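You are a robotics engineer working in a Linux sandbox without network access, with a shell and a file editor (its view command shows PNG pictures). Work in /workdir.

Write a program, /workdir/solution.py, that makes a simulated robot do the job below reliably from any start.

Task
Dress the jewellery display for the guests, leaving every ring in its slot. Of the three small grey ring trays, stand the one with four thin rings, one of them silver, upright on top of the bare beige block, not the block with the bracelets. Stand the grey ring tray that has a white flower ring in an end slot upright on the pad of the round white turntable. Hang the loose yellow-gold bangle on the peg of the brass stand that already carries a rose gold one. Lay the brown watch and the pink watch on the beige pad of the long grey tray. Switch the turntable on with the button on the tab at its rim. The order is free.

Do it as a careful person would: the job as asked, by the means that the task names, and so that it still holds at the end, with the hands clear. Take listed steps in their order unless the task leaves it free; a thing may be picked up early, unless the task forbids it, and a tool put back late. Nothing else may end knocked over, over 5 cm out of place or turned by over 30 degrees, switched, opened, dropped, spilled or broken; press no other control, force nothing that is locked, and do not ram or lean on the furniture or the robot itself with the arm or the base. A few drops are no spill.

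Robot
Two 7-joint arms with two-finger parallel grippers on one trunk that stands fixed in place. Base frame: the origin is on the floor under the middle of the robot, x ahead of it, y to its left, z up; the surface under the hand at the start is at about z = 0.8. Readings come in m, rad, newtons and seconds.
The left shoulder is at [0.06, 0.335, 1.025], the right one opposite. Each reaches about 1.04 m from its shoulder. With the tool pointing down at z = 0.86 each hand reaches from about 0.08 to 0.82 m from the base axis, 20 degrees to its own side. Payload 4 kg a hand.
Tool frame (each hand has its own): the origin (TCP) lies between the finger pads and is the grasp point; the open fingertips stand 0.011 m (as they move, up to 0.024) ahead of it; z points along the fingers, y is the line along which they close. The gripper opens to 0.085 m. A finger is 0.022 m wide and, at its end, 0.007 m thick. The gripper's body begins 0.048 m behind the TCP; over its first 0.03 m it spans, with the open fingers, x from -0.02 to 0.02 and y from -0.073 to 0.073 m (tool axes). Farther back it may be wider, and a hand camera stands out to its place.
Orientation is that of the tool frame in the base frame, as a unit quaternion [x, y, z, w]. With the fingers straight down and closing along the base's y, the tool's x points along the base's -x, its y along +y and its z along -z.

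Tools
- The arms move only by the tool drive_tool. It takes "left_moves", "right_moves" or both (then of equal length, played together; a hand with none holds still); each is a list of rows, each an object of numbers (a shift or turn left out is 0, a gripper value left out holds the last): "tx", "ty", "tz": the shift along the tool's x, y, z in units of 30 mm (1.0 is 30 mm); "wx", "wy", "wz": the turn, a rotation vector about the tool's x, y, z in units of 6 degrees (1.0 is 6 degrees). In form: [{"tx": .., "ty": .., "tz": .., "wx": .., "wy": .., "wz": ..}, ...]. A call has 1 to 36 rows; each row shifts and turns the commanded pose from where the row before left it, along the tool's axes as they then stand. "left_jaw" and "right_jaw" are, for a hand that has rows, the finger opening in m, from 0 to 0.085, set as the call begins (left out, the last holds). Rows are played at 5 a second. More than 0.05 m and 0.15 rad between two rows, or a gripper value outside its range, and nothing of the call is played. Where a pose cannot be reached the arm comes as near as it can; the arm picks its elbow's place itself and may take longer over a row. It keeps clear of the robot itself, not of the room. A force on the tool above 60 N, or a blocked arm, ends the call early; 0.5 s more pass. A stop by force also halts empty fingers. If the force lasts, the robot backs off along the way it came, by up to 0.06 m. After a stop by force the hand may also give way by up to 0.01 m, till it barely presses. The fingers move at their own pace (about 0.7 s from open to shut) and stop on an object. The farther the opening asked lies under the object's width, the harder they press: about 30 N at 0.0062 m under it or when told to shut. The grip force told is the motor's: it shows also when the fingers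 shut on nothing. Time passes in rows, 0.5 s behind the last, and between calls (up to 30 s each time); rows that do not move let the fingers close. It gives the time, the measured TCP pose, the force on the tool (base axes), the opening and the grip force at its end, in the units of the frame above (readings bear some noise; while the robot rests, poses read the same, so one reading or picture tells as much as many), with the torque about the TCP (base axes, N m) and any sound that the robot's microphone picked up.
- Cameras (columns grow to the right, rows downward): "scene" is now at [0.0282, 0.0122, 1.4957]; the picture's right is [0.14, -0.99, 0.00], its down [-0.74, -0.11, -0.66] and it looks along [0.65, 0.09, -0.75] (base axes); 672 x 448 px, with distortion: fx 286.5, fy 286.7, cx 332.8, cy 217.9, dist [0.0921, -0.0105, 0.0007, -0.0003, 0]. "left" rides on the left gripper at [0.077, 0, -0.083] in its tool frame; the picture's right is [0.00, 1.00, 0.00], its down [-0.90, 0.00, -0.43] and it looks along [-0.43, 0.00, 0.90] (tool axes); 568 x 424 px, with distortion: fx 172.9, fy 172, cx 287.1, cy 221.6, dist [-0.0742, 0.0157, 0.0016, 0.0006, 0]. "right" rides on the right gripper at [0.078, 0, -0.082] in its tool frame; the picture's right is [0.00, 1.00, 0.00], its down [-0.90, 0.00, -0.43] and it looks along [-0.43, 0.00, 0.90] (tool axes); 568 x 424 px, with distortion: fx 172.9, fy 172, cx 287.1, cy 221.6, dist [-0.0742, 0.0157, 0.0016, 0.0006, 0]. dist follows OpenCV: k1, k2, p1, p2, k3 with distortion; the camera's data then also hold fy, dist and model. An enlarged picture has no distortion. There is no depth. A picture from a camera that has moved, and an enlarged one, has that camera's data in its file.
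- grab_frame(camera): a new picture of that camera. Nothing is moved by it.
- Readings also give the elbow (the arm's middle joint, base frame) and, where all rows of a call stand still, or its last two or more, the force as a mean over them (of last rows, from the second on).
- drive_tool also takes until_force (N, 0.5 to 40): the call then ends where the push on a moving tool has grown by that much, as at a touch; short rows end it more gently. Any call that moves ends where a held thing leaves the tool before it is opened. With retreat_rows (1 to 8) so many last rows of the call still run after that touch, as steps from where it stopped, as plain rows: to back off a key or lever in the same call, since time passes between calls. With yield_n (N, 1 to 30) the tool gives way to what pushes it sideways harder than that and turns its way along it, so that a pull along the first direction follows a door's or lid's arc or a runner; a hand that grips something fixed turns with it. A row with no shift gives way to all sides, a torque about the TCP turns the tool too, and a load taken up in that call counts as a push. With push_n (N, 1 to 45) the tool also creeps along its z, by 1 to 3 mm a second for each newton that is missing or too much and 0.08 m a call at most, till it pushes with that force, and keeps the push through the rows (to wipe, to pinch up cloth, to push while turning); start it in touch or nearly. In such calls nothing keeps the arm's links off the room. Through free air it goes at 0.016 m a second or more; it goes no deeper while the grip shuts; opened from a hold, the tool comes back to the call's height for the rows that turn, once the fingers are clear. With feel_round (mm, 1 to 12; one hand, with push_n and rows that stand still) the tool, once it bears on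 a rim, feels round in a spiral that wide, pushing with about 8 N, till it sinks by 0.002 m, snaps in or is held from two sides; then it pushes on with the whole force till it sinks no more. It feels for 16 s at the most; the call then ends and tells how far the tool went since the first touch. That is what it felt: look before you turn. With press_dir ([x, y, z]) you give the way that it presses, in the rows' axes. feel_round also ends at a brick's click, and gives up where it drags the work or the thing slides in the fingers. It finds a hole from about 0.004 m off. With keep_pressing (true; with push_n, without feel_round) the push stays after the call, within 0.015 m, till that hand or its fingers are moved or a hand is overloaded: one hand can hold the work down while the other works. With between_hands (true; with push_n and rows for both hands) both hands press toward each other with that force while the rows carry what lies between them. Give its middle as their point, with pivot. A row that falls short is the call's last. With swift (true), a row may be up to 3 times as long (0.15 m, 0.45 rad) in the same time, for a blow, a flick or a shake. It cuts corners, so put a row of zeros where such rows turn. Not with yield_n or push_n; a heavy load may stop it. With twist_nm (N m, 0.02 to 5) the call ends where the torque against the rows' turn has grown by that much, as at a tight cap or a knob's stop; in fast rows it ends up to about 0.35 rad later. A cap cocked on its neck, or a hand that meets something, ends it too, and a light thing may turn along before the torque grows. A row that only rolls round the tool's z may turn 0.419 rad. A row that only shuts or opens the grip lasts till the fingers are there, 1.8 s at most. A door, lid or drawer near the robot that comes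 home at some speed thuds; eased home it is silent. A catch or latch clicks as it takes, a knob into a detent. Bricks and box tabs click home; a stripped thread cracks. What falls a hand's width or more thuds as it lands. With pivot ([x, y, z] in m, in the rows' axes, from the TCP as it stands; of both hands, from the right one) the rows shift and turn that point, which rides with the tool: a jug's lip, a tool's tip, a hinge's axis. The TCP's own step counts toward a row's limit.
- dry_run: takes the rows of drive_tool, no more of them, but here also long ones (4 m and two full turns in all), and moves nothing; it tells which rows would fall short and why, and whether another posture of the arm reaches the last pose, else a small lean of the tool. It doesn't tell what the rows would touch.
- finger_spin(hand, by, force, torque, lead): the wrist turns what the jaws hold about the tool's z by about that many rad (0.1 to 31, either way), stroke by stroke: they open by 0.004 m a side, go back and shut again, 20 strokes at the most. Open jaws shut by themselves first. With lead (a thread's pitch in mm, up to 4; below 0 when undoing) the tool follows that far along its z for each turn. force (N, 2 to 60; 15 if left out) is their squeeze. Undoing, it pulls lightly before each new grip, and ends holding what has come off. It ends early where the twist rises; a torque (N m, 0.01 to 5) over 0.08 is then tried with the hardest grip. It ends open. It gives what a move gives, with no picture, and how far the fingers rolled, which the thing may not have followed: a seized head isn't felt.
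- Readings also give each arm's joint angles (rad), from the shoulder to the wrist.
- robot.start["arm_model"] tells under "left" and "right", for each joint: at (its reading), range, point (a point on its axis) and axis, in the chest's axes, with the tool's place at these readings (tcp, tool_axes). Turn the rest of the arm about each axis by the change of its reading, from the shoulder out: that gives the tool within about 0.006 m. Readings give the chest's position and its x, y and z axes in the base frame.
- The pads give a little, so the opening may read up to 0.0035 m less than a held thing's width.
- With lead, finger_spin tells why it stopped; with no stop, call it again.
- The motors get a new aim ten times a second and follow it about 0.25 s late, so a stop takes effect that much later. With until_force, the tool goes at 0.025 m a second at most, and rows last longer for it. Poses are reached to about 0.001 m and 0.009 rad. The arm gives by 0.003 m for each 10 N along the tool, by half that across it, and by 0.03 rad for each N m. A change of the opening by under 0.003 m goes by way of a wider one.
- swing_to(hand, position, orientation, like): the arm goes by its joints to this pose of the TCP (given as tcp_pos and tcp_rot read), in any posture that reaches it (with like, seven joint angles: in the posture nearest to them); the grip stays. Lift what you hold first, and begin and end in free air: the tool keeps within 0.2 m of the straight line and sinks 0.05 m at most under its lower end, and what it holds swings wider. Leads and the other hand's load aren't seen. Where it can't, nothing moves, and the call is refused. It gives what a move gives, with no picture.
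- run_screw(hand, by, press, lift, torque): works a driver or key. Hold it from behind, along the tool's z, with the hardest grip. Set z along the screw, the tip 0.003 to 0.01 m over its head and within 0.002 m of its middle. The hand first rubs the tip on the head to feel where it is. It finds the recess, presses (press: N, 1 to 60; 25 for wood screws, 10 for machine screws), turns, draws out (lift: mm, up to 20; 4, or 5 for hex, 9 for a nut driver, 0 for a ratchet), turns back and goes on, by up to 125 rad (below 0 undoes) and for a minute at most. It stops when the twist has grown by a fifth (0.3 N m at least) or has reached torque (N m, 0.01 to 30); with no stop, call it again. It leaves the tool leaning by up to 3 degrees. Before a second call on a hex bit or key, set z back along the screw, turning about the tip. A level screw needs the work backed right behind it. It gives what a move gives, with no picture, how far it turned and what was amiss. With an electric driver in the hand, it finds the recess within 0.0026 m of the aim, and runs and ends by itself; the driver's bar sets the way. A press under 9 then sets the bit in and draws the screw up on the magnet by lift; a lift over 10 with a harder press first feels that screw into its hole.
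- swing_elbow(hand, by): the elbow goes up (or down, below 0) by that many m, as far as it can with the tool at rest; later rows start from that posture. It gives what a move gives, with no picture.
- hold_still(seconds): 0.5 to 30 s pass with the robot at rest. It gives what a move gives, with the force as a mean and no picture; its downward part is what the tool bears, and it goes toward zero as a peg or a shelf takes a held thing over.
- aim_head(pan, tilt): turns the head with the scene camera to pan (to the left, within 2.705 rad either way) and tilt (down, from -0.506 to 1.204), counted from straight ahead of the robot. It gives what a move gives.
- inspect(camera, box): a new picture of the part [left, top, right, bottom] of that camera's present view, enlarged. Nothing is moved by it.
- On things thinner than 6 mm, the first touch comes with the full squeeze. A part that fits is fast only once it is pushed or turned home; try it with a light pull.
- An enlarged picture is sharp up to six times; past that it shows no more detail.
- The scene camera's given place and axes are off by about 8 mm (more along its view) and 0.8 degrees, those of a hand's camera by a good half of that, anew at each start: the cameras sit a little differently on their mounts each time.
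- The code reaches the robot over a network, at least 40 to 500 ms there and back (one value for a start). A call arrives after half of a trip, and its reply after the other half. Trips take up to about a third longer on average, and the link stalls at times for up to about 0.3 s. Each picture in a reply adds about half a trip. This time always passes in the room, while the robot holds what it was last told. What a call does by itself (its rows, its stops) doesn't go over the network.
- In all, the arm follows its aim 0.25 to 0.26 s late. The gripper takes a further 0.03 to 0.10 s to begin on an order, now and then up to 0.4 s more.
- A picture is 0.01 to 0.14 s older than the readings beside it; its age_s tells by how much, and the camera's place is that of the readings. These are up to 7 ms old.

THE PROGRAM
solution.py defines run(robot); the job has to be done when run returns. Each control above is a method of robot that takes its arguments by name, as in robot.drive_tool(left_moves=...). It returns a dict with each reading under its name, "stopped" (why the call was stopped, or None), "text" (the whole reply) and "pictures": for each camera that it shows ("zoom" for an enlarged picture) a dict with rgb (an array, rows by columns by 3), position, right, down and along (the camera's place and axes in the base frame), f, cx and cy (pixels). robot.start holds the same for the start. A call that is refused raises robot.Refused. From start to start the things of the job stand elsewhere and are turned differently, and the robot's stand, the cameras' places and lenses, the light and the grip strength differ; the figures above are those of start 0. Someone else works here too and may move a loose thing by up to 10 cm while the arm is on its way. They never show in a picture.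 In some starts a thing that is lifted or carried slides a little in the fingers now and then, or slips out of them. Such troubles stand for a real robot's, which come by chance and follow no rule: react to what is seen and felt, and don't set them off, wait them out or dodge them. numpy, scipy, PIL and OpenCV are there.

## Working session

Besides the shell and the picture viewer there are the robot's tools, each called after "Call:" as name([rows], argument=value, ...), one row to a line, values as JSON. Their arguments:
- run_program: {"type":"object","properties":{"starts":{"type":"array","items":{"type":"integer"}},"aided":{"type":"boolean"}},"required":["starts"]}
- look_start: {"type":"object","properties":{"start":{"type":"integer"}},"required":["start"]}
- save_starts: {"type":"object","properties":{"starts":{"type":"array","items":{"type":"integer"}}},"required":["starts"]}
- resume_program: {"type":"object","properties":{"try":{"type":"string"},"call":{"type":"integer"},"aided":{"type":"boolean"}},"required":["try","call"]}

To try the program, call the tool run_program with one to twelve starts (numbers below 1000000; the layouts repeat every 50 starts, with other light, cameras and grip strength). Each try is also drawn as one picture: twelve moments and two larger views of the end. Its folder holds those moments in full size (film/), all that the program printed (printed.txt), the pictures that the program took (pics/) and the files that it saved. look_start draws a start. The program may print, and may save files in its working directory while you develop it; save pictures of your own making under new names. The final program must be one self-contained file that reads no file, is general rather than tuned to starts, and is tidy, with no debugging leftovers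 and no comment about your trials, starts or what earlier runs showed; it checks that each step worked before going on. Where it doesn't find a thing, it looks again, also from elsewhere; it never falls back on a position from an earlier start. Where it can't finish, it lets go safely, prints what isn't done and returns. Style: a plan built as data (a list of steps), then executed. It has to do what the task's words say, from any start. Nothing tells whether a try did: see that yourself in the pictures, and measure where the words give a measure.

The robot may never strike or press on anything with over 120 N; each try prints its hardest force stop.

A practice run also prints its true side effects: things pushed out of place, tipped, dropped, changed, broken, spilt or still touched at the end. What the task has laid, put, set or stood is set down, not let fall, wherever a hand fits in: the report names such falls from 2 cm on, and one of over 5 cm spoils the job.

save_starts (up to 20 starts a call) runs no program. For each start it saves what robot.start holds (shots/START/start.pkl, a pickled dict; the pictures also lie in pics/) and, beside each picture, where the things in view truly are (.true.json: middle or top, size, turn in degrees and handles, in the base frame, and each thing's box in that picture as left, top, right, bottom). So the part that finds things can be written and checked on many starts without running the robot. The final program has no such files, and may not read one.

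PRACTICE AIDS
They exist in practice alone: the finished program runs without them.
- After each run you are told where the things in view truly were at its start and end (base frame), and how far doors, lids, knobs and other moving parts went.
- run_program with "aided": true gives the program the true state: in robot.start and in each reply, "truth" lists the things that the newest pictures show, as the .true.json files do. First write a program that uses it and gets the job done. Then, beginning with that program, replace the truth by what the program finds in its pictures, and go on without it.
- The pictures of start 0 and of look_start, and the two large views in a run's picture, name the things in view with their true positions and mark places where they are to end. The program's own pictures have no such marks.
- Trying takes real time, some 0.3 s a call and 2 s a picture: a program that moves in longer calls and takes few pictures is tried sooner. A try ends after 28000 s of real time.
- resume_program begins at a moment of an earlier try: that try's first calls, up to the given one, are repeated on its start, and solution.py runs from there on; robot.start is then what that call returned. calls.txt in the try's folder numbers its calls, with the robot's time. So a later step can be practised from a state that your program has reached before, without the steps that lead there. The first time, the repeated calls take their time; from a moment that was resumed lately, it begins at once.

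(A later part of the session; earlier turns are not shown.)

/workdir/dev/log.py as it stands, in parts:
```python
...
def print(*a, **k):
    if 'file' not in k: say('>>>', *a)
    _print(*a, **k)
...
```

Call:
run_program(starts=[30,31,32,33,34,35,36,37,38,39], aided=false)

```text
start 30: the program ran to its end; ended at 528 s after 272 calls; force stops 0; side effects: none; picture: runs/033_start30/film.png
truly, at the start (base frame, m): knot ring tray middle [0.683, 0.09, 0.811], turned -150.0 degrees; small block top top [0.314, 0.054, 0.852], turned 66.0 degrees; shell ring tray middle [0.771, 0.068, 0.811], turned -4.0 degrees; turntable pad top [0.36, -0.13, 0.834], turned -90.0 degrees; gold bangle middle [0.544, -0.362, 0.804], turned 156.0 degrees; bangle stand peg top [0.522, -0.174, 0.953], turned 85.0 degrees; brown watch middle [0.479, 0.28, 0.805], turned 62.0 degrees; watch tray pad top [0.813, 0.274, 0.832], turned -90.0 degrees; pink watch middle [0.274, 0.312, 0.805], turned -120.0 degrees; turntable switch middle [0.279, -0.13, 0.816], slid to -0.0 (shut 0.0, open 0.002); round rose gold bangle middle [0.492, -0.171, 0.922], turned 85.0 degrees; bracelet display block middle [0.618, 0.218, 0.827], turned -90.0 degrees; turntable plate middle [0.36, -0.13, 0.831], turned to 0.0 degrees (shut 0.0, open 360.0); brass bangle stand middle [0.509, -0.172, 0.878], turned 85.0 degrees; display turntable middle [0.348, -0.13, 0.813], turned -90.0 degrees; small display block middle [0.314, 0.054, 0.826], turned 64.0 degrees
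truly, at the end (base frame, m): knot ring tray middle [0.314, 0.056, 0.863], turned 154.0 degrees; small block top top [0.314, 0.054, 0.852], turned 66.0 degrees; shell ring tray middle [0.359, -0.131, 0.845], turned 15.0 degrees; turntable pad top [0.36, -0.13, 0.834], turned -29.0 degrees; gold bangle middle [0.513, -0.172, 0.923], turned -85.0 degrees; bangle stand peg top [0.522, -0.174, 0.953], turned 85.0 degrees; brown watch middle [0.84, 0.272, 0.837], turned 90.0 degrees; watch tray pad top [0.813, 0.274, 0.832], turned -90.0 degrees; pink watch middle [0.78, 0.275, 0.837], turned -89.0 degrees; turntable switch middle [0.279, -0.13, 0.816], slid to -0.0 (shut 0.0, open 0.002); terminal clear key middle [0.501, -0.726, 0.827], slid to -0.0 (shut 0.0, open 0.002); terminal zero key middle [0.501, -0.75, 0.827], slid to -0.0 (shut 0.0, open 0.002); terminal seven key middle [0.522, -0.726, 0.827], slid to -0.0 (shut 0.0, open 0.002); pink gift card middle [0.53, -0.635, 0.8], turned -2.0 degrees; terminal eight key middle [0.522, -0.75, 0.827], slid to -0.0 (shut 0.0, open 0.002); guarantee card middle [0.55, -0.552, 0.8], turned -90.0 degrees
truly, parts that move: turntable switch slides from 0 (shut) to 2 (open) mm: -0 at the start, -0 to 1 on the way, -0 at the end; turntable plate turns from 0 (shut) to 360 (open) degrees: 0 at the start, 0 to 277.1 on the way, 277.1 at the end; terminal clear key slides from 0 (shut) to 2 (open) mm: -0 at the start, -0 to -0 on the way, -0 at the end; terminal zero key slides from 0 (shut) to 2 (open) mm: -0 at the start, -0 to -0 on the way, -0 at the end; terminal seven key slides from 0 (shut) to 2 (open) mm: -0 at the start, -0 to -0 on the way, -0 at the end; terminal eight key slides from 0 (shut) to 2 (open) mm: -0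 at the start, -0 to -0 on the way, -0 at the end; terminal enter key slides from 0 (shut) to 2 (open) mm: -0 at the start, -0 to -0 on the way, -0 at the end; cleaning drawer slides from 0 (shut) to 280 (open) mm: 0 at the start, 0 to 0 on the way, 0 at the end

start 31: the program ran to its end; ended at 483 s after 267 calls; force stops 0; side effects: none; picture: runs/033_start31/film.png
truly, at the start (base frame, m): knot ring tray middle [0.714, 0.045, 0.811], turned -105.0 degrees; small block top top [0.391, 0.083, 0.852], turned 70.0 degrees; shell ring tray middle [0.522, 0.151, 0.811], turned -50.0 degrees; turntable pad top [0.376, -0.088, 0.834], turned -70.0 degrees; gold bangle middle [0.385, -0.374, 0.803], turned -170.0 degrees; bangle stand peg top [0.474, -0.477, 0.952], turned 122.0 degrees; brown watch middle [0.45, 0.543, 0.805], turned 81.0 degrees; watch tray pad top [0.813, 0.324, 0.832], turned -90.0 degrees; pink watch middle [0.245, 0.391, 0.805], turned -78.0 degrees; turntable switch middle [0.3, -0.116, 0.816], slid to -0.0 (shut 0.0, open 0.002); turntable plate middle [0.376, -0.088, 0.831], turned to 0.0 degrees (shut 0.0, open 360.0); display turntable middle [0.365, -0.092, 0.813], turned -70.0 degrees; small display block middle [0.391, 0.083, 0.826], turned 67.0 degrees; round rose gold bangle middle [0.448, -0.493, 0.922], turned 122.0 degrees; frosted rose bangle middle [0.637, -0.082, 0.817], turned -87.0 degrees; wreath ring tray middle [0.545, 0.025, 0.811], turned -91.0 degrees
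truly, at the end (base frame, m): knot ring tray middle [0.39, 0.083, 0.863], turned -157.0 degrees; small block top top [0.391, 0.083, 0.852], turned 70.0 degrees; shell ring tray middle [0.374, -0.09, 0.845], turned -17.0 degrees; turntable pad top [0.376, -0.088, 0.834], turned -18.0 degrees; gold bangle middle [0.474, -0.476, 0.923], turned 77.0 degrees; bangle stand peg top [0.474, -0.477, 0.952], turned 122.0 degrees; brown watch middle [0.84, 0.32, 0.837], turned 89.0 degrees; watch tray pad top [0.813, 0.324, 0.832], turned -90.0 degrees; pink watch middle [0.784, 0.324, 0.837], turned 90.0 degrees; turntable switch middle [0.3, -0.116, 0.816], slid to -0.0 (shut 0.0, open 0.002); round rose gold bangle middle [0.448, -0.493, 0.922], turned 122.0 degrees; brass bangle stand middle [0.463, -0.484, 0.877], turned 122.0 degrees; terminal clear key middle [0.501, -0.676, 0.827], slid to -0.0 (shut 0.0, open 0.002); terminal zero key middle [0.501, -0.7, 0.827], slid to -0.0 (shut 0.0, open 0.002); terminal seven key middle [0.522, -0.676, 0.827], slid to -0.0 (shut 0.0, open 0.002); terminal enter key middle [0.501, -0.724, 0.827], slid to -0.0 (shut 0.0, open 0.002)
truly, parts that move: turntable switch slides from 0 (shut) to 2 (open) mm: -0 at the start, -0 to 0.9 on the way, -0 at the end; turntable plate turns from 0 (shut) to 360 (open) degrees: 0 at the start, 0 to 259.1 on the way, 259.1 at the end; terminal clear key slides from 0 (shut) to 2 (open) mm: -0 at the start, -0 to -0 on the way, -0 at the end; terminal zero key slides from 0 (shut) to 2 (open) mm: -0 at the start, -0 to -0 on the way, -0 at the end; terminal seven key slides from 0 (shut) to 2 (open) mm: -0 at the start, -0 to -0 on the way, -0 at the end; terminal enter key slides from 0 (shut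) to 2 (open) mm: -0 at the start, -0 to -0 on the way, -0 at the end; pink ring box lid turns from 0 (shut) to 100 (open) degrees: -0 at the start, -0 to -0 on the way, -0 at the end; cleaning drawer slides from 0 (shut) to 280 (open) mm: 0 at the start, 0 to 0 on the way, 0 at the end

start 32: the program ran to its end; ended at 577 s after 275 calls; force stops 0; side effects: none; picture: runs/033_start32/film.png
truly, at the start (base frame, m): knot ring tray middle [0.665, 0.374, 0.811], turned 83.0 degrees; small block top top [0.391, 0.117, 0.852], turned -53.0 degrees; shell ring tray middle [0.785, 0.083, 0.811], turned -49.0 degrees; turntable pad top [0.446, -0.123, 0.835], turned -92.0 degrees; gold bangle middle [0.407, -0.261, 0.803], turned -170.0 degrees; bangle stand peg top [0.409, -0.423, 0.952], turned -168.0 degrees; brown watch middle [0.453, 0.47, 0.805], turned -117.0 degrees; watch tray pad top [0.799, 0.345, 0.832], turned -91.0 degrees; pink watch middle [0.321, 0.368, 0.805], turned 92.0 degrees; turntable switch middle [0.365, -0.121, 0.816], slid to -0.0 (shut 0.0, open 0.002); turntable plate middle [0.446, -0.123, 0.832], turned to 0.0 degrees (shut 0.0, open 360.0); display turntable middle [0.434, -0.123, 0.814], turned -92.0 degrees; frosted rose bangle middle [0.637, -0.082, 0.817], turned -87.0 degrees; wreath ring tray middle [0.545, 0.025, 0.811], turned -91.0 degrees; round rose gold bangle middle [0.416, -0.453, 0.922], turned -168.0 degrees; grey bangle plinth middle [0.65, -0.104, 0.808], turned -88.0 degrees
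truly, at the end (base frame, m): knot ring tray middle [0.391, 0.115, 0.863], turned 35.0 degrees; small block top top [0.391, 0.117, 0.852], turned -53.0 degrees; shell ring tray middle [0.445, -0.124, 0.846], turned -2.0 degrees; turntable pad top [0.446, -0.123, 0.835], turned -2.0 degrees; gold bangle middle [0.406, -0.414, 0.923], turned 136.0 degrees; bangle stand peg top [0.409, -0.423, 0.952], turned -168.0 degrees; brown watch middle [0.821, 0.346, 0.837], turned -92.0 degrees; watch tray pad top [0.799, 0.345, 0.832], turned -91.0 degrees; pink watch middle [0.762, 0.346, 0.837], turned 89.0 degrees; turntable switch middle [0.365, -0.121, 0.816], slid to -0.0 (shut 0.0, open 0.002); round rose gold bangle middle [0.416, -0.453, 0.922], turned -168.0 degrees; brass bangle stand middle [0.412, -0.436, 0.877], turned -168.0 degrees; terminal clear key middle [0.501, -0.676, 0.827], slid to -0.0 (shut 0.0, open 0.002); terminal zero key middle [0.501, -0.7, 0.827], slid to -0.0 (shut 0.0, open 0.002); terminal seven key middle [0.522, -0.676, 0.827], slid to -0.0 (shut 0.0, open 0.002); terminal enter key middle [0.501, -0.724, 0.827], slid to -0.0 (shut 0.0, open 0.002)
truly, parts that move: turntable switch slides from 0 (shut) to 2 (open) mm: -0 at the start, -0 to 0.9 on the way, -0 at the end; turntable plate turns from 0 (shut) to 360 (open) degrees: 0 at the start, 0 to 306.2 on the way, 306.2 at the end; terminal clear key slides from 0 (shut) to 2 (open) mm: -0 at the start, -0 to -0 on the way, -0 at the end; terminal zero key slides from 0 (shut) to 2 (open) mm: -0 at the start, -0 to -0 on the way, -0 at the end; terminal seven key slides from 0 (shut) to 2 (open) mm: -0 at the start, -0 to -0 on the way, -0 at the end; terminal enter key slides from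 0 (shut) to 2 (open) mm: -0 at the start, -0 to -0 on the way, -0 at the end; pink ring box lid turns from 0 (shut) to 100 (open) degrees: -0 at the start, -0 to -0 on the way, -0 at the end; cleaning drawer slides from 0 (shut) to 280 (open) mm: 0 at the start, 0 to 0 on the way, 0 at the end

start 33: the program ran to its end; ended at 533 s after 264 calls; force stops 0; side effects: none; picture: runs/033_start33/film.png
truly, at the start (base frame, m): knot ring tray middle [0.786, 0.126, 0.811], turned 66.0 degrees; small block top top [0.37, 0.131, 0.852], turned 14.0 degrees; shell ring tray middle [0.525, 0.121, 0.811], turned -158.0 degrees; turntable pad top [0.319, -0.103, 0.834], turned -77.0 degrees; gold bangle middle [0.421, -0.281, 0.803], turned -122.0 degrees; bangle stand peg top [0.372, -0.435, 0.952], turned -46.0 degrees; brown watch middle [0.519, 0.442, 0.805], turned 30.0 degrees; watch tray pad top [0.813, 0.324, 0.832], turned -90.0 degrees; pink watch middle [0.358, 0.291, 0.805], turned 162.0 degrees; turntable switch middle [0.24, -0.121, 0.816], slid to -0.0 (shut 0.0, open 0.002); round rose gold bangle middle [0.394, -0.413, 0.922], turned -46.0 degrees; small display block middle [0.37, 0.131, 0.826], turned 11.0 degrees; turntable plate middle [0.319, -0.103, 0.831], turned to 0.0 degrees (shut 0.0, open 360.0); display turntable middle [0.307, -0.106, 0.813], turned -77.0 degrees; bracelet display block middle [0.618, 0.268, 0.827], turned -90.0 degrees; wreath ring tray middle [0.545, 0.025, 0.811], turned -91.0 degrees
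truly, at the end (base frame, m): knot ring tray middle [0.368, 0.13, 0.863], turned 11.0 degrees; small block top top [0.37, 0.131, 0.852], turned 14.0 degrees; shell ring tray middle [0.318, -0.105, 0.845], turned -128.0 degrees; turntable pad top [0.319, -0.103, 0.834], turned 7.0 degrees; gold bangle middle [0.365, -0.441, 0.928], turned 135.0 degrees; bangle stand peg top [0.372, -0.435, 0.952], turned -46.0 degrees; brown watch middle [0.841, 0.324, 0.837], turned 91.0 degrees; watch tray pad top [0.813, 0.324, 0.832], turned -90.0 degrees; pink watch middle [0.782, 0.325, 0.837], turned -90.0 degrees; turntable switch middle [0.24, -0.121, 0.816], slid to -0.0 (shut 0.0, open 0.002); round rose gold bangle middle [0.394, -0.413, 0.922], turned -46.0 degrees; brass bangle stand middle [0.381, -0.426, 0.877], turned -46.0 degrees; terminal clear key middle [0.501, -0.676, 0.827], slid to -0.0 (shut 0.0, open 0.002); terminal zero key middle [0.501, -0.7, 0.827], slid to -0.0 (shut 0.0, open 0.002); terminal seven key middle [0.522, -0.676, 0.827], slid to -0.0 (shut 0.0, open 0.002); terminal enter key middle [0.501, -0.724, 0.827], slid to -0.0 (shut 0.0, open 0.002)
truly, parts that move: turntable switch slides from 0 (shut) to 2 (open) mm: -0 at the start, -0 to 0.9 on the way, -0 at the end; turntable plate turns from 0 (shut) to 360 (open) degrees: 0 at the start, -0.4 to 286.7 on the way, 286.7 at the end; terminal clear key slides from 0 (shut) to 2 (open) mm: -0 at the start, -0 to -0 on the way, -0 at the end; terminal zero key slides from 0 (shut) to 2 (open) mm: -0 at the start, -0 to -0 on the way, -0 at the end; terminal seven key slides from 0 (shut) to 2 (open) mm: -0 at the start, -0 to -0 on the way, -0 at the end; terminal enter key slides from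 0 (shut) to 2 (open) mm: -0 at the start, -0 to -0 on the way, -0 at the end; pink ring box lid turns from 0 (shut) to 100 (open) degrees: -0 at the start, -0 to -0 on the way, -0 at the end; cleaning drawer slides from 0 (shut) to 280 (open) mm: 0 at the start, 0 to 0 on the way, 0 at the end

start 34: the program ran to its end; ended at 544 s after 280 calls; force stops 0; side effects: none; picture: runs/033_start34/film.png
truly, at the start (base frame, m): knot ring tray middle [0.465, 0.139, 0.811], turned 5.0 degrees; small block top top [0.272, 0.159, 0.852], turned 53.0 degrees; shell ring tray middle [0.662, 0.015, 0.811], turned 87.0 degrees; turntable pad top [0.345, -0.202, 0.834], turned -15.0 degrees; gold bangle middle [0.367, -0.405, 0.803], turned -67.0 degrees; bangle stand peg top [0.52, -0.337, 0.953], turned 17.0 degrees; brown watch middle [0.521, 0.413, 0.805], turned -67.0 degrees; watch tray pad top [0.767, 0.294, 0.832], turned -86.0 degrees; pink watch middle [0.316, 0.46, 0.805], turned -153.0 degrees; turntable switch middle [0.324, -0.28, 0.816], slid to -0.0 (shut 0.0, open 0.002); round rose gold bangle middle [0.51, -0.308, 0.922], turned 18.0 degrees; turntable plate middle [0.345, -0.202, 0.831], turned to 0.0 degrees (shut 0.0, open 360.0); display turntable middle [0.342, -0.214, 0.813], turned -15.0 degrees; brass bangle stand middle [0.516, -0.325, 0.878], turned 17.0 degrees; wreath ring tray middle [0.545, -0.025, 0.811], turned -91.0 degrees; frosted rose bangle middle [0.637, -0.132, 0.817], turned -87.0 degrees
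truly, at the end (base frame, m): knot ring tray middle [0.271, 0.159, 0.863], turned 5.0 degrees; small block top top [0.272, 0.159, 0.852], turned 52.0 degrees; shell ring tray middle [0.345, -0.2, 0.845], turned -157.0 degrees; turntable pad top [0.345, -0.202, 0.834], turned 68.0 degrees; gold bangle middle [0.523, -0.347, 0.924], turned 160.0 degrees; bangle stand peg top [0.52, -0.337, 0.953], turned 17.0 degrees; brown watch middle [0.796, 0.296, 0.837], turned -86.0 degrees; watch tray pad top [0.767, 0.294, 0.832], turned -86.0 degrees; pink watch middle [0.737, 0.293, 0.837], turned -86.0 degrees; turntable switch middle [0.324, -0.28, 0.816], slid to -0.0 (shut 0.0, open 0.002); terminal clear key middle [0.501, -0.726, 0.827], slid to -0.0 (shut 0.0, open 0.002); round rose gold bangle middle [0.511, -0.308, 0.922], turned 17.0 degrees; terminal seven key middle [0.522, -0.726, 0.827], slid to -0.0 (shut 0.0, open 0.002); terminal zero key middle [0.501, -0.75, 0.827], slid to -0.0 (shut 0.0, open 0.002); pink gift card middle [0.53, -0.635, 0.8], turned -2.0 degrees; guarantee card middle [0.55, -0.552, 0.8], turned -90.0 degrees
truly, parts that move: turntable switch slides from 0 (shut) to 2 (open) mm: -0 at the start, -0 to 0.9 on the way, -0 at the end; turntable plate turns from 0 (shut) to 360 (open) degrees: 0 at the start, 0 to 282.6 on the way, 282.6 at the end; terminal clear key slides from 0 (shut) to 2 (open) mm: -0 at the start, -0 to -0 on the way, -0 at the end; terminal zero key slides from 0 (shut) to 2 (open) mm: -0 at the start, -0 to -0 on the way, -0 at the end; terminal seven key slides from 0 (shut) to 2 (open) mm: -0 at the start, -0 to -0 on the way, -0 at the end; terminal eight key slides from 0 (shut) to 2 (open) mm: -0 at the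 start, -0 to -0 on the way, -0 at the end; cleaning drawer slides from 0 (shut) to 280 (open) mm: 0 at the start, 0 to 0 on the way, 0 at the end; pink ring box lid turns from 0 (shut) to 100 (open) degrees: -0 at the start, -0 to -0 on the way, -0 at the end

start 35: the program ran to its end; ended at 583 s after 267 calls; force stops 0; side effects: none; picture: runs/033_start35/film.png
truly, at the start (base frame, m): knot ring tray middle [0.502, 0.213, 0.811], turned -92.0 degrees; small block top top [0.432, 0.074, 0.852], turned 1.0 degrees; shell ring tray middle [0.595, 0.047, 0.811], turned -81.0 degrees; turntable pad top [0.36, -0.13, 0.834], turned -90.0 degrees; gold bangle middle [0.295, -0.485, 0.803], turned 101.0 degrees; bangle stand peg top [0.446, -0.289, 0.952], turned -9.0 degrees; brown watch middle [0.474, 0.391, 0.805], turned -165.0 degrees; watch tray pad top [0.784, 0.238, 0.832], turned -89.0 degrees; pink watch middle [0.253, 0.138, 0.805], turned -107.0 degrees; turntable switch middle [0.279, -0.13, 0.816], slid to -0.0 (shut 0.0, open 0.002); round rose gold bangle middle [0.451, -0.259, 0.922], turned -9.0 degrees; brass bangle stand middle [0.449, -0.276, 0.878], turned -9.0 degrees; small display block middle [0.432, 0.074, 0.826], turned -2.0 degrees; turntable plate middle [0.36, -0.13, 0.831], turned to 0.0 degrees (shut 0.0, open 360.0); bracelet display block middle [0.618, 0.218, 0.827], turned -90.0 degrees; display turntable middle [0.348, -0.13, 0.813], turned -90.0 degrees
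truly, at the end (base frame, m): knot ring tray middle [0.43, 0.073, 0.863], turned -91.0 degrees; small block top top [0.432, 0.074, 0.852], turned 1.0 degrees; shell ring tray middle [0.36, -0.129, 0.845], turned 75.0 degrees; turntable pad top [0.36, -0.13, 0.834], turned 29.0 degrees; gold bangle middle [0.444, -0.298, 0.924], turned -151.0 degrees; bangle stand peg top [0.446, -0.289, 0.952], turned -9.0 degrees; brown watch middle [0.808, 0.238, 0.837], turned -90.0 degrees; watch tray pad top [0.784, 0.238, 0.832], turned -89.0 degrees; pink watch middle [0.747, 0.239, 0.837], turned -89.0 degrees; turntable switch middle [0.279, -0.13, 0.816], slid to -0.0 (shut 0.0, open 0.002); terminal clear key middle [0.501, -0.726, 0.827], slid to -0.0 (shut 0.0, open 0.002); terminal zero key middle [0.501, -0.75, 0.827], slid to -0.0 (shut 0.0, open 0.002); terminal seven key middle [0.522, -0.726, 0.827], slid to -0.0 (shut 0.0, open 0.002); pink gift card middle [0.53, -0.635, 0.8], turned -2.0 degrees; terminal eight key middle [0.522, -0.75, 0.827], slid to -0.0 (shut 0.0, open 0.002); guarantee card middle [0.55, -0.552, 0.8], turned -90.0 degrees
truly, parts that move: turntable switch slides from 0 (shut) to 2 (open) mm: -0 at the start, -0 to 1 on the way, -0 at the end; turntable plate turns from 0 (shut) to 360 (open) degrees: 0 at the start, 0 to 326 on the way, 326 at the end; pink ring box lid turns from 0 (shut) to 100 (open) degrees: -0 at the start, -0 to -0 on the way, -0 at the end; terminal clear key slides from 0 (shut) to 2 (open) mm: -0 at the start, -0 to -0 on the way, -0 at the end; terminal zero key slides from 0 (shut) to 2 (open) mm: -0 at the start, -0 to -0 on the way, -0 at the end; terminal seven key slides from 0 (shut) to 2 (open) mm: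 -0 at the start, -0 to -0 on the way, -0 at the end; terminal eight key slides from 0 (shut) to 2 (open) mm: -0 at the start, -0 to -0 on the way, -0 at the end; cleaning drawer slides from 0 (shut) to 280 (open) mm: 0 at the start, 0 to 0 on the way, 0 at the end

start 36: the program ran to its end; ended at 532 s after 266 calls; force stops 0; side effects: none; picture: runs/033_start36/film.png
truly, at the start (base frame, m): knot ring tray middle [0.495, 0.224, 0.811], turned 116.0 degrees; small block top top [0.322, 0.135, 0.852], turned 97.0 degrees; shell ring tray middle [0.436, 0.106, 0.811], turned -75.0 degrees; turntable pad top [0.344, -0.144, 0.834], turned -105.0 degrees; gold bangle middle [0.412, -0.337, 0.803], turned 69.0 degrees; bangle stand peg top [0.438, -0.499, 0.952], turned 51.0 degrees; brown watch middle [0.367, 0.522, 0.805], turned 176.0 degrees; watch tray pad top [0.752, 0.145, 0.832], turned -93.0 degrees; pink watch middle [0.312, 0.376, 0.805], turned 29.0 degrees; turntable switch middle [0.266, -0.124, 0.816], slid to -0.0 (shut 0.0, open 0.002); turntable plate middle [0.344, -0.144, 0.831], turned to 0.0 degrees (shut 0.0, open 360.0); small display block middle [0.322, 0.135, 0.826], turned 95.0 degrees; display turntable middle [0.332, -0.141, 0.813], turned -105.0 degrees; frosted rose bangle middle [0.637, -0.082, 0.817], turned -87.0 degrees; wreath ring tray middle [0.545, 0.025, 0.811], turned -91.0 degrees; round rose gold bangle middle [0.414, -0.48, 0.922], turned 51.0 degrees
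truly, at the end (base frame, m): knot ring tray middle [0.321, 0.136, 0.863], turned 95.0 degrees; small block top top [0.322, 0.135, 0.852], turned 97.0 degrees; shell ring tray middle [0.345, -0.144, 0.845], turned 23.0 degrees; turntable pad top [0.344, -0.144, 0.834], turned -23.0 degrees; gold bangle middle [0.443, -0.503, 0.928], turned -131.0 degrees; bangle stand peg top [0.438, -0.499, 0.952], turned 51.0 degrees; brown watch middle [0.782, 0.144, 0.837], turned -93.0 degrees; watch tray pad top [0.752, 0.145, 0.832], turned -93.0 degrees; pink watch middle [0.721, 0.148, 0.837], turned 87.0 degrees; turntable switch middle [0.266, -0.124, 0.816], slid to -0.0 (shut 0.0, open 0.002); round rose gold bangle middle [0.414, -0.48, 0.922], turned 51.0 degrees; brass bangle stand middle [0.428, -0.491, 0.877], turned 51.0 degrees; terminal clear key middle [0.501, -0.676, 0.827], slid to -0.0 (shut 0.0, open 0.002); terminal zero key middle [0.501, -0.7, 0.827], slid to -0.0 (shut 0.0, open 0.002); terminal seven key middle [0.522, -0.676, 0.827], slid to -0.0 (shut 0.0, open 0.002); terminal enter key middle [0.501, -0.724, 0.827], slid to -0.0 (shut 0.0, open 0.002)
truly, parts that move: turntable switch slides from 0 (shut) to 2 (open) mm: -0 at the start, -0 to 0.9 on the way, -0 at the end; turntable plate turns from 0 (shut) to 360 (open) degrees: 0 at the start, 0 to 302.3 on the way, 302.3 at the end; terminal clear key slides from 0 (shut) to 2 (open) mm: -0 at the start, -0 to -0 on the way, -0 at the end; terminal zero key slides from 0 (shut) to 2 (open) mm: -0 at the start, -0 to -0 on the way, -0 at the end; terminal seven key slides from 0 (shut) to 2 (open) mm: -0 at the start, -0 to -0 on the way, -0 at the end; terminal enter key slides from 0 (shut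) to 2 (open) mm: -0 at the start, -0 to -0 on the way, -0 at the end; pink ring box lid turns from 0 (shut) to 100 (open) degrees: -0 at the start, -0 to -0 on the way, -0 at the end; cleaning drawer slides from 0 (shut) to 280 (open) mm: 0 at the start, 0 to 0 on the way, 0 at the end

start 37: the program ran to its end; ended at 501 s after 263 calls; force stops 0; side effects: none; picture: runs/033_start37/film.png
truly, at the start (base frame, m): knot ring tray middle [0.768, -0.012, 0.811], turned -149.0 degrees; small block top top [0.334, 0.061, 0.852], turned 6.0 degrees; shell ring tray middle [0.479, 0.072, 0.811], turned 112.0 degrees; turntable pad top [0.333, -0.136, 0.834], turned -19.0 degrees; gold bangle middle [0.276, -0.42, 0.803], turned -48.0 degrees; bangle stand peg top [0.477, -0.372, 0.952], turned -70.0 degrees; brown watch middle [0.467, 0.359, 0.805], turned 111.0 degrees; watch tray pad top [0.813, 0.274, 0.832], turned -90.0 degrees; pink watch middle [0.312, 0.41, 0.805], turned 70.0 degrees; turntable switch middle [0.307, -0.213, 0.816], slid to -0.0 (shut 0.0, open 0.002); round rose gold bangle middle [0.505, -0.362, 0.922], turned -70.0 degrees; brass bangle stand middle [0.489, -0.367, 0.878], turned -70.0 degrees; turntable plate middle [0.333, -0.136, 0.831], turned to 0.0 degrees (shut 0.0, open 360.0); display turntable middle [0.329, -0.148, 0.813], turned -19.0 degrees; frosted rose bangle middle [0.637, -0.132, 0.817], turned -87.0 degrees; rose gold spiral ring middle [0.471, 0.068, 0.819], turned 111.0 degrees
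truly, at the end (base frame, m): knot ring tray middle [0.336, 0.063, 0.863], turned 139.0 degrees; small block top top [0.334, 0.061, 0.852], turned 6.0 degrees; shell ring tray middle [0.334, -0.135, 0.845], turned -172.0 degrees; turntable pad top [0.333, -0.136, 0.834], turned 52.0 degrees; gold bangle middle [0.478, -0.371, 0.923], turned -50.0 degrees; bangle stand peg top [0.477, -0.372, 0.952], turned -70.0 degrees; brown watch middle [0.839, 0.273, 0.837], turned 91.0 degrees; watch tray pad top [0.813, 0.274, 0.832], turned -90.0 degrees; pink watch middle [0.777, 0.275, 0.837], turned 90.0 degrees; turntable switch middle [0.307, -0.213, 0.816], slid to -0.0 (shut 0.0, open 0.002); round rose gold bangle middle [0.505, -0.362, 0.922], turned -70.0 degrees; terminal clear key middle [0.501, -0.726, 0.827], slid to -0.0 (shut 0.0, open 0.002); terminal zero key middle [0.501, -0.75, 0.827], slid to -0.0 (shut 0.0, open 0.002); terminal seven key middle [0.522, -0.726, 0.827], slid to -0.0 (shut 0.0, open 0.002); pink gift card middle [0.53, -0.635, 0.8], turned -2.0 degrees; terminal eight key middle [0.522, -0.75, 0.827], slid to -0.0 (shut 0.0, open 0.002)
truly, parts that move: turntable switch slides from 0 (shut) to 2 (open) mm: -0 at the start, -0 to 0.9 on the way, -0 at the end; turntable plate turns from 0 (shut) to 360 (open) degrees: 0 at the start, -0.1 to 267.4 on the way, 267.4 at the end; terminal clear key slides from 0 (shut) to 2 (open) mm: -0 at the start, -0 to -0 on the way, -0 at the end; terminal zero key slides from 0 (shut) to 2 (open) mm: -0 at the start, -0 to -0 on the way, -0 at the end; terminal seven key slides from 0 (shut) to 2 (open) mm: -0 at the start, -0 to -0 on the way, -0 at the end; terminal eight key slides from 0 (shut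) to 2 (open) mm: -0 at the start, -0 to -0 on the way, -0 at the end; cleaning drawer slides from 0 (shut) to 280 (open) mm: 0 at the start, 0 to 0 on the way, 0 at the end; pink ring box lid turns from 0 (shut) to 100 (open) degrees: -0 at the start, -0 to -0 on the way, -0 at the end

start 38: the program ran to its end; ended at 608 s after 271 calls; force stops 0; side effects: none; picture: runs/033_start38/film.png
truly, at the start (base frame, m): knot ring tray middle [0.588, 0.072, 0.811], turned -66.0 degrees; small block top top [0.347, -0.003, 0.852], turned 79.0 degrees; shell ring tray middle [0.565, -0.153, 0.811], turned -155.0 degrees; turntable pad top [0.324, -0.172, 0.834], turned -167.0 degrees; gold bangle middle [0.286, -0.45, 0.803], turned 73.0 degrees; bangle stand peg top [0.469, -0.427, 0.952], turned 66.0 degrees; brown watch middle [0.509, 0.262, 0.805], turned -81.0 degrees; watch tray pad top [0.821, 0.168, 0.832], turned 85.0 degrees; pink watch middle [0.301, 0.204, 0.805], turned 74.0 degrees; turntable switch middle [0.306, -0.093, 0.816], slid to -0.0 (shut 0.0, open 0.002); round rose gold bangle middle [0.442, -0.415, 0.922], turned 66.0 degrees; small display block middle [0.347, -0.003, 0.826], turned 76.0 degrees; wreath ring tray middle [0.595, -0.025, 0.811], turned -91.0 degrees; turntable plate middle [0.324, -0.172, 0.831], turned to 0.0 degrees (shut 0.0, open 360.0); bracelet display block middle [0.668, 0.218, 0.827], turned -90.0 degrees; display turntable middle [0.321, -0.16, 0.813], turned -167.0 degrees
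truly, at the end (base frame, m): knot ring tray middle [0.347, -0.005, 0.863], turned -104.0 degrees; small block top top [0.347, -0.003, 0.852], turned 79.0 degrees; shell ring tray middle [0.328, -0.173, 0.845], turned 100.0 degrees; turntable pad top [0.324, -0.172, 0.834], turned 55.0 degrees; gold bangle middle [0.471, -0.428, 0.923], turned -6.0 degrees; bangle stand peg top [0.469, -0.427, 0.952], turned 66.0 degrees; brown watch middle [0.85, 0.165, 0.837], turned -95.0 degrees; watch tray pad top [0.821, 0.168, 0.832], turned 85.0 degrees; pink watch middle [0.787, 0.172, 0.837], turned 84.0 degrees; turntable switch middle [0.306, -0.093, 0.816], slid to -0.0 (shut 0.0, open 0.002); round rose gold bangle middle [0.442, -0.415, 0.922], turned 66.0 degrees; brass bangle stand middle [0.458, -0.422, 0.877], turned 66.0 degrees; terminal clear key middle [0.551, -0.726, 0.827], slid to -0.0 (shut 0.0, open 0.002); terminal zero key middle [0.551, -0.75, 0.827], slid to -0.0 (shut 0.0, open 0.002); terminal seven key middle [0.572, -0.726, 0.827], slid to -0.0 (shut 0.0, open 0.002); pink gift card middle [0.58, -0.635, 0.8], turned -2.0 degrees
truly, parts that move: turntable switch slides from 0 (shut) to 2 (open) mm: -0 at the start, -0 to 1 on the way, -0 at the end; turntable plate turns from 0 (shut) to 360 (open) degrees: 0 at the start, -0.1 to 462.5 on the way, 462.5 at the end; terminal clear key slides from 0 (shut) to 2 (open) mm: -0 at the start, -0 to -0 on the way, -0 at the end; terminal zero key slides from 0 (shut) to 2 (open) mm: -0 at the start, -0 to -0 on the way, -0 at the end; terminal seven key slides from 0 (shut) to 2 (open) mm: -0 at the start, -0 to -0 on the way, -0 at the end; cleaning drawer slides from 0 (shut) to 280 (open) mm: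 0 at the start, 0 to 0 on the way, 0 at the end; pink ring box lid turns from 0 (shut) to 100 (open) degrees: -0 at the start, -0 to -0 on the way, -0 at the end; packing drawer slides from 0 (shut) to 280 (open) mm: 0 at the start, 0 to 0 on the way, 0 at the end

start 39: the program ran to its end; ended at 522 s after 266 calls; force stops 0; side effects: none; picture: runs/033_start39/film.png
truly, at the start (base frame, m): knot ring tray middle [0.789, -0.028, 0.811], turned 103.0 degrees; small block top top [0.307, 0.054, 0.852], turned -105.0 degrees; shell ring tray middle [0.796, 0.148, 0.811], turned 119.0 degrees; turntable pad top [0.412, -0.211, 0.834], turned -128.0 degrees; gold bangle middle [0.406, -0.506, 0.803], turned -120.0 degrees; bangle stand peg top [0.599, -0.448, 0.952], turned -126.0 degrees; brown watch middle [0.419, 0.089, 0.805], turned 98.0 degrees; watch tray pad top [0.709, 0.378, 0.832], turned 179.0 degrees; pink watch middle [0.341, 0.409, 0.805], turned 126.0 degrees; turntable switch middle [0.348, -0.162, 0.816], slid to -0.0 (shut 0.0, open 0.002); small display block middle [0.307, 0.054, 0.826], turned -107.0 degrees; turntable plate middle [0.412, -0.211, 0.831], turned to 0.0 degrees (shut 0.0, open 360.0); display turntable middle [0.402, -0.204, 0.813], turned -128.0 degrees; wreath ring tray middle [0.595, -0.025, 0.811], turned -91.0 degrees; bracelet display block middle [0.668, 0.218, 0.827], turned -90.0 degrees; round rose gold bangle middle [0.624, -0.467, 0.922], turned -126.0 degrees
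truly, at the end (base frame, m): knot ring tray middle [0.31, 0.054, 0.863], turned 118.0 degrees; small block top top [0.307, 0.054, 0.852], turned -105.0 degrees; shell ring tray middle [0.414, -0.212, 0.845], turned 80.0 degrees; turntable pad top [0.412, -0.211, 0.834], turned -101.0 degrees; gold bangle middle [0.591, -0.443, 0.924], turned -1.0 degrees; bangle stand peg top [0.599, -0.448, 0.952], turned -126.0 degrees; brown watch middle [0.71, 0.406, 0.837], turned 179.0 degrees; watch tray pad top [0.709, 0.378, 0.832], turned 179.0 degrees; pink watch middle [0.708, 0.347, 0.837], turned 178.0 degrees; turntable switch middle [0.348, -0.162, 0.816], slid to -0.0 (shut 0.0, open 0.002); round rose gold bangle middle [0.624, -0.467, 0.922], turned -126.0 degrees; terminal clear key middle [0.551, -0.726, 0.827], slid to -0.0 (shut 0.0, open 0.002); terminal zero key middle [0.551, -0.75, 0.827], slid to -0.0 (shut 0.0, open 0.002); terminal seven key middle [0.572, -0.726, 0.827], slid to -0.0 (shut 0.0, open 0.002); pink gift card middle [0.58, -0.635, 0.8], turned -2.0 degrees; terminal enter key middle [0.551, -0.774, 0.827], slid to -0.0 (shut 0.0, open 0.002)
truly, parts that move: turntable switch slides from 0 (shut) to 2 (open) mm: -0 at the start, -0 to 1 on the way, -0 at the end; turntable plate turns from 0 (shut) to 360 (open) degrees: 0 at the start, 0 to 269.9 on the way, 269.9 at the end; terminal clear key slides from 0 (shut) to 2 (open) mm: -0 at the start, -0 to -0 on the way, -0 at the end; terminal zero key slides from 0 (shut) to 2 (open) mm: -0 at the start, -0 to -0 on the way, -0 at the end; terminal seven key slides from 0 (shut) to 2 (open) mm: -0 at the start, -0 to -0 on the way, -0 at the end; terminal enter key slides from 0 (shut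) to 2 (open) mm: -0 at the start, -0 to -0 on the way, -0 at the end; cleaning drawer slides from 0 (shut) to 280 (open) mm: 0 at the start, 0 to 0 on the way, 0 at the end; pink ring box lid turns from 0 (shut) to 100 (open) degrees: -0 at the start, -0 to -0 on the way, -0 at the end
```

```bash
cd /workdir; cmp solution.py old/clean_v2.py && echo same; wc -c runs/033_*/printed.txt; ls runs/033_start30 runs/033_start30/film; grep -ciE "left the tool|thud|blocked" runs/033_*/calls.txt; python3 -c "
from PIL import Image; import glob
for f in sorted(glob.glob('runs/033_start30/film/*'))[-3:]+['runs/033_start30/film.png']: print(f, Image.open(f).size)"
```

```text
same
0 runs/033_start30/printed.txt
0 runs/033_start31/printed.txt
0 runs/033_start32/printed.txt
0 runs/033_start33/printed.txt
0 runs/033_start34/printed.txt
0 runs/033_start35/printed.txt
0 runs/033_start36/printed.txt
0 runs/033_start37/printed.txt
0 runs/033_start38/printed.txt
0 runs/033_start39/printed.txt
0 total
runs/033_start30:
calls.txt
film
film.png
pics
printed.txt
solution.py

runs/033_start30/film:
00_0s.png
01_23s.png
02_54s.png
03_96s.png
04_131s.png
05_156s.png
06_196s.png
07_234s.png
08_303s.png
09_362s.png
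10_452s.png
11_528s.png
runs/033_start30/calls.txt:0
runs/033_start31/calls.txt:0
runs/033_start32/calls.txt:0
runs/033_start33/calls.txt:0
runs/033_start34/calls.txt:0
runs/033_start35/calls.txt:0
runs/033_start36/calls.txt:0
runs/033_start37/calls.txt:0
runs/033_start38/calls.txt:0
runs/033_start39/calls.txt:0
runs/033_start30/film/09_362s.png (640, 400)
runs/033_start30/film/10_452s.png (640, 400)
runs/033_start30/film/11_528s.png (640, 400)
runs/033_start30/film.png (1280, 1000)
```

View /workdir/runs/033_start38/film.png

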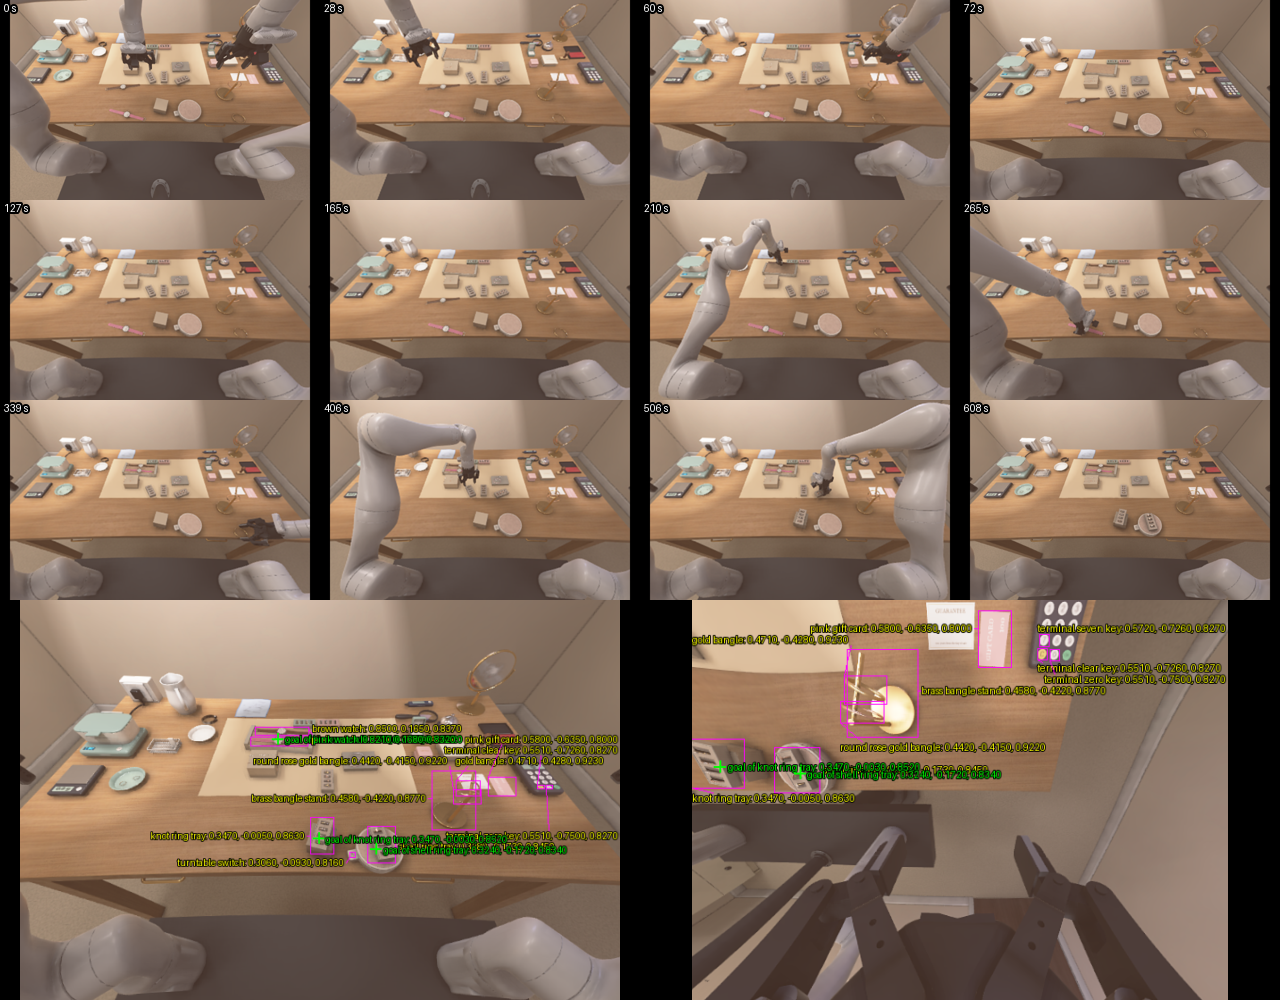

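```bash
cd /workdir; ls runs/033_start30/pics | grep png | tail -22 | tr '\n' ' '; echo; tail -32 runs/033_start30/calls.txt | cut -c1-110
```

```text
235_zoom.png 239_left.png 243_left.png 248_left.png 261_left.png 274_zoom.png 275_zoom.png 277_zoom.png 278_zoom.png 279_zoom.png 280_zoom.png 281_zoom.png 282_zoom.png 283_zoom.png 284_zoom.png 285_zoom.png 286_zoom.png 289_right.png 290_right.png 292_right.png 304_right.png 306_right.png 
241 476.5 s inspect
242 476.9 s inspect
243 478.5 s inspect
244 479.0 s inspect
245 480.2 s inspect
246 481.1 s inspect
247 486.1 s inspect
248 486.5 s inspect
249 487.6 s inspect
250 488.8 s inspect
251 489.7 s inspect
252 491.5 s dry_run
253 497.5 s drive_tool
254 497.5 s grab_frame
255 498.8 s grab_frame
256 501.4 s hold_still
257 501.5 s grab_frame
258 503.6 s drive_tool
259 503.7 s dry_run
260 505.1 s drive_tool
261 508.1 s drive_tool
262 511.8 s drive_tool
263 513.1 s drive_tool
264 515.1 s drive_tool
265 515.2 s dry_run
266 516.4 s drive_tool
267 518.7 s drive_tool
268 518.8 s grab_frame
269 521.4 s hold_still
270 521.5 s grab_frame
271 522.2 s dry_run
272 528.1 s drive_tool
```

```bash
cd /workdir; python3 - <<'EOF'
import glob, cv2, numpy as np
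rows = []
for s in range(30, 40):
    z = sorted(glob.glob(f'runs/033_start{s}/pics/*_zoom.png'))[-11:]
    tiles = []
    for f in (z[3], z[5], z[7], z[9]):
        im = cv2.imread(f); h, w = im.shape[:2]
        im = cv2.resize(im[h // 6:5 * h // 6, w // 6:5 * w // 6], (240, 170), interpolation=cv2.INTER_AREA)
        tiles.append(im)
    cv2.putText(tiles[0], str(s), (4, 18), 0, 0.6, (255, 0, 0), 2)
    rows.append(np.hstack(tiles))
cv2.imwrite('view/end.png', np.hstack([np.vstack(rows[:5]), np.vstack(rows[5:])]))
EOF
```

```text
(no output)
```

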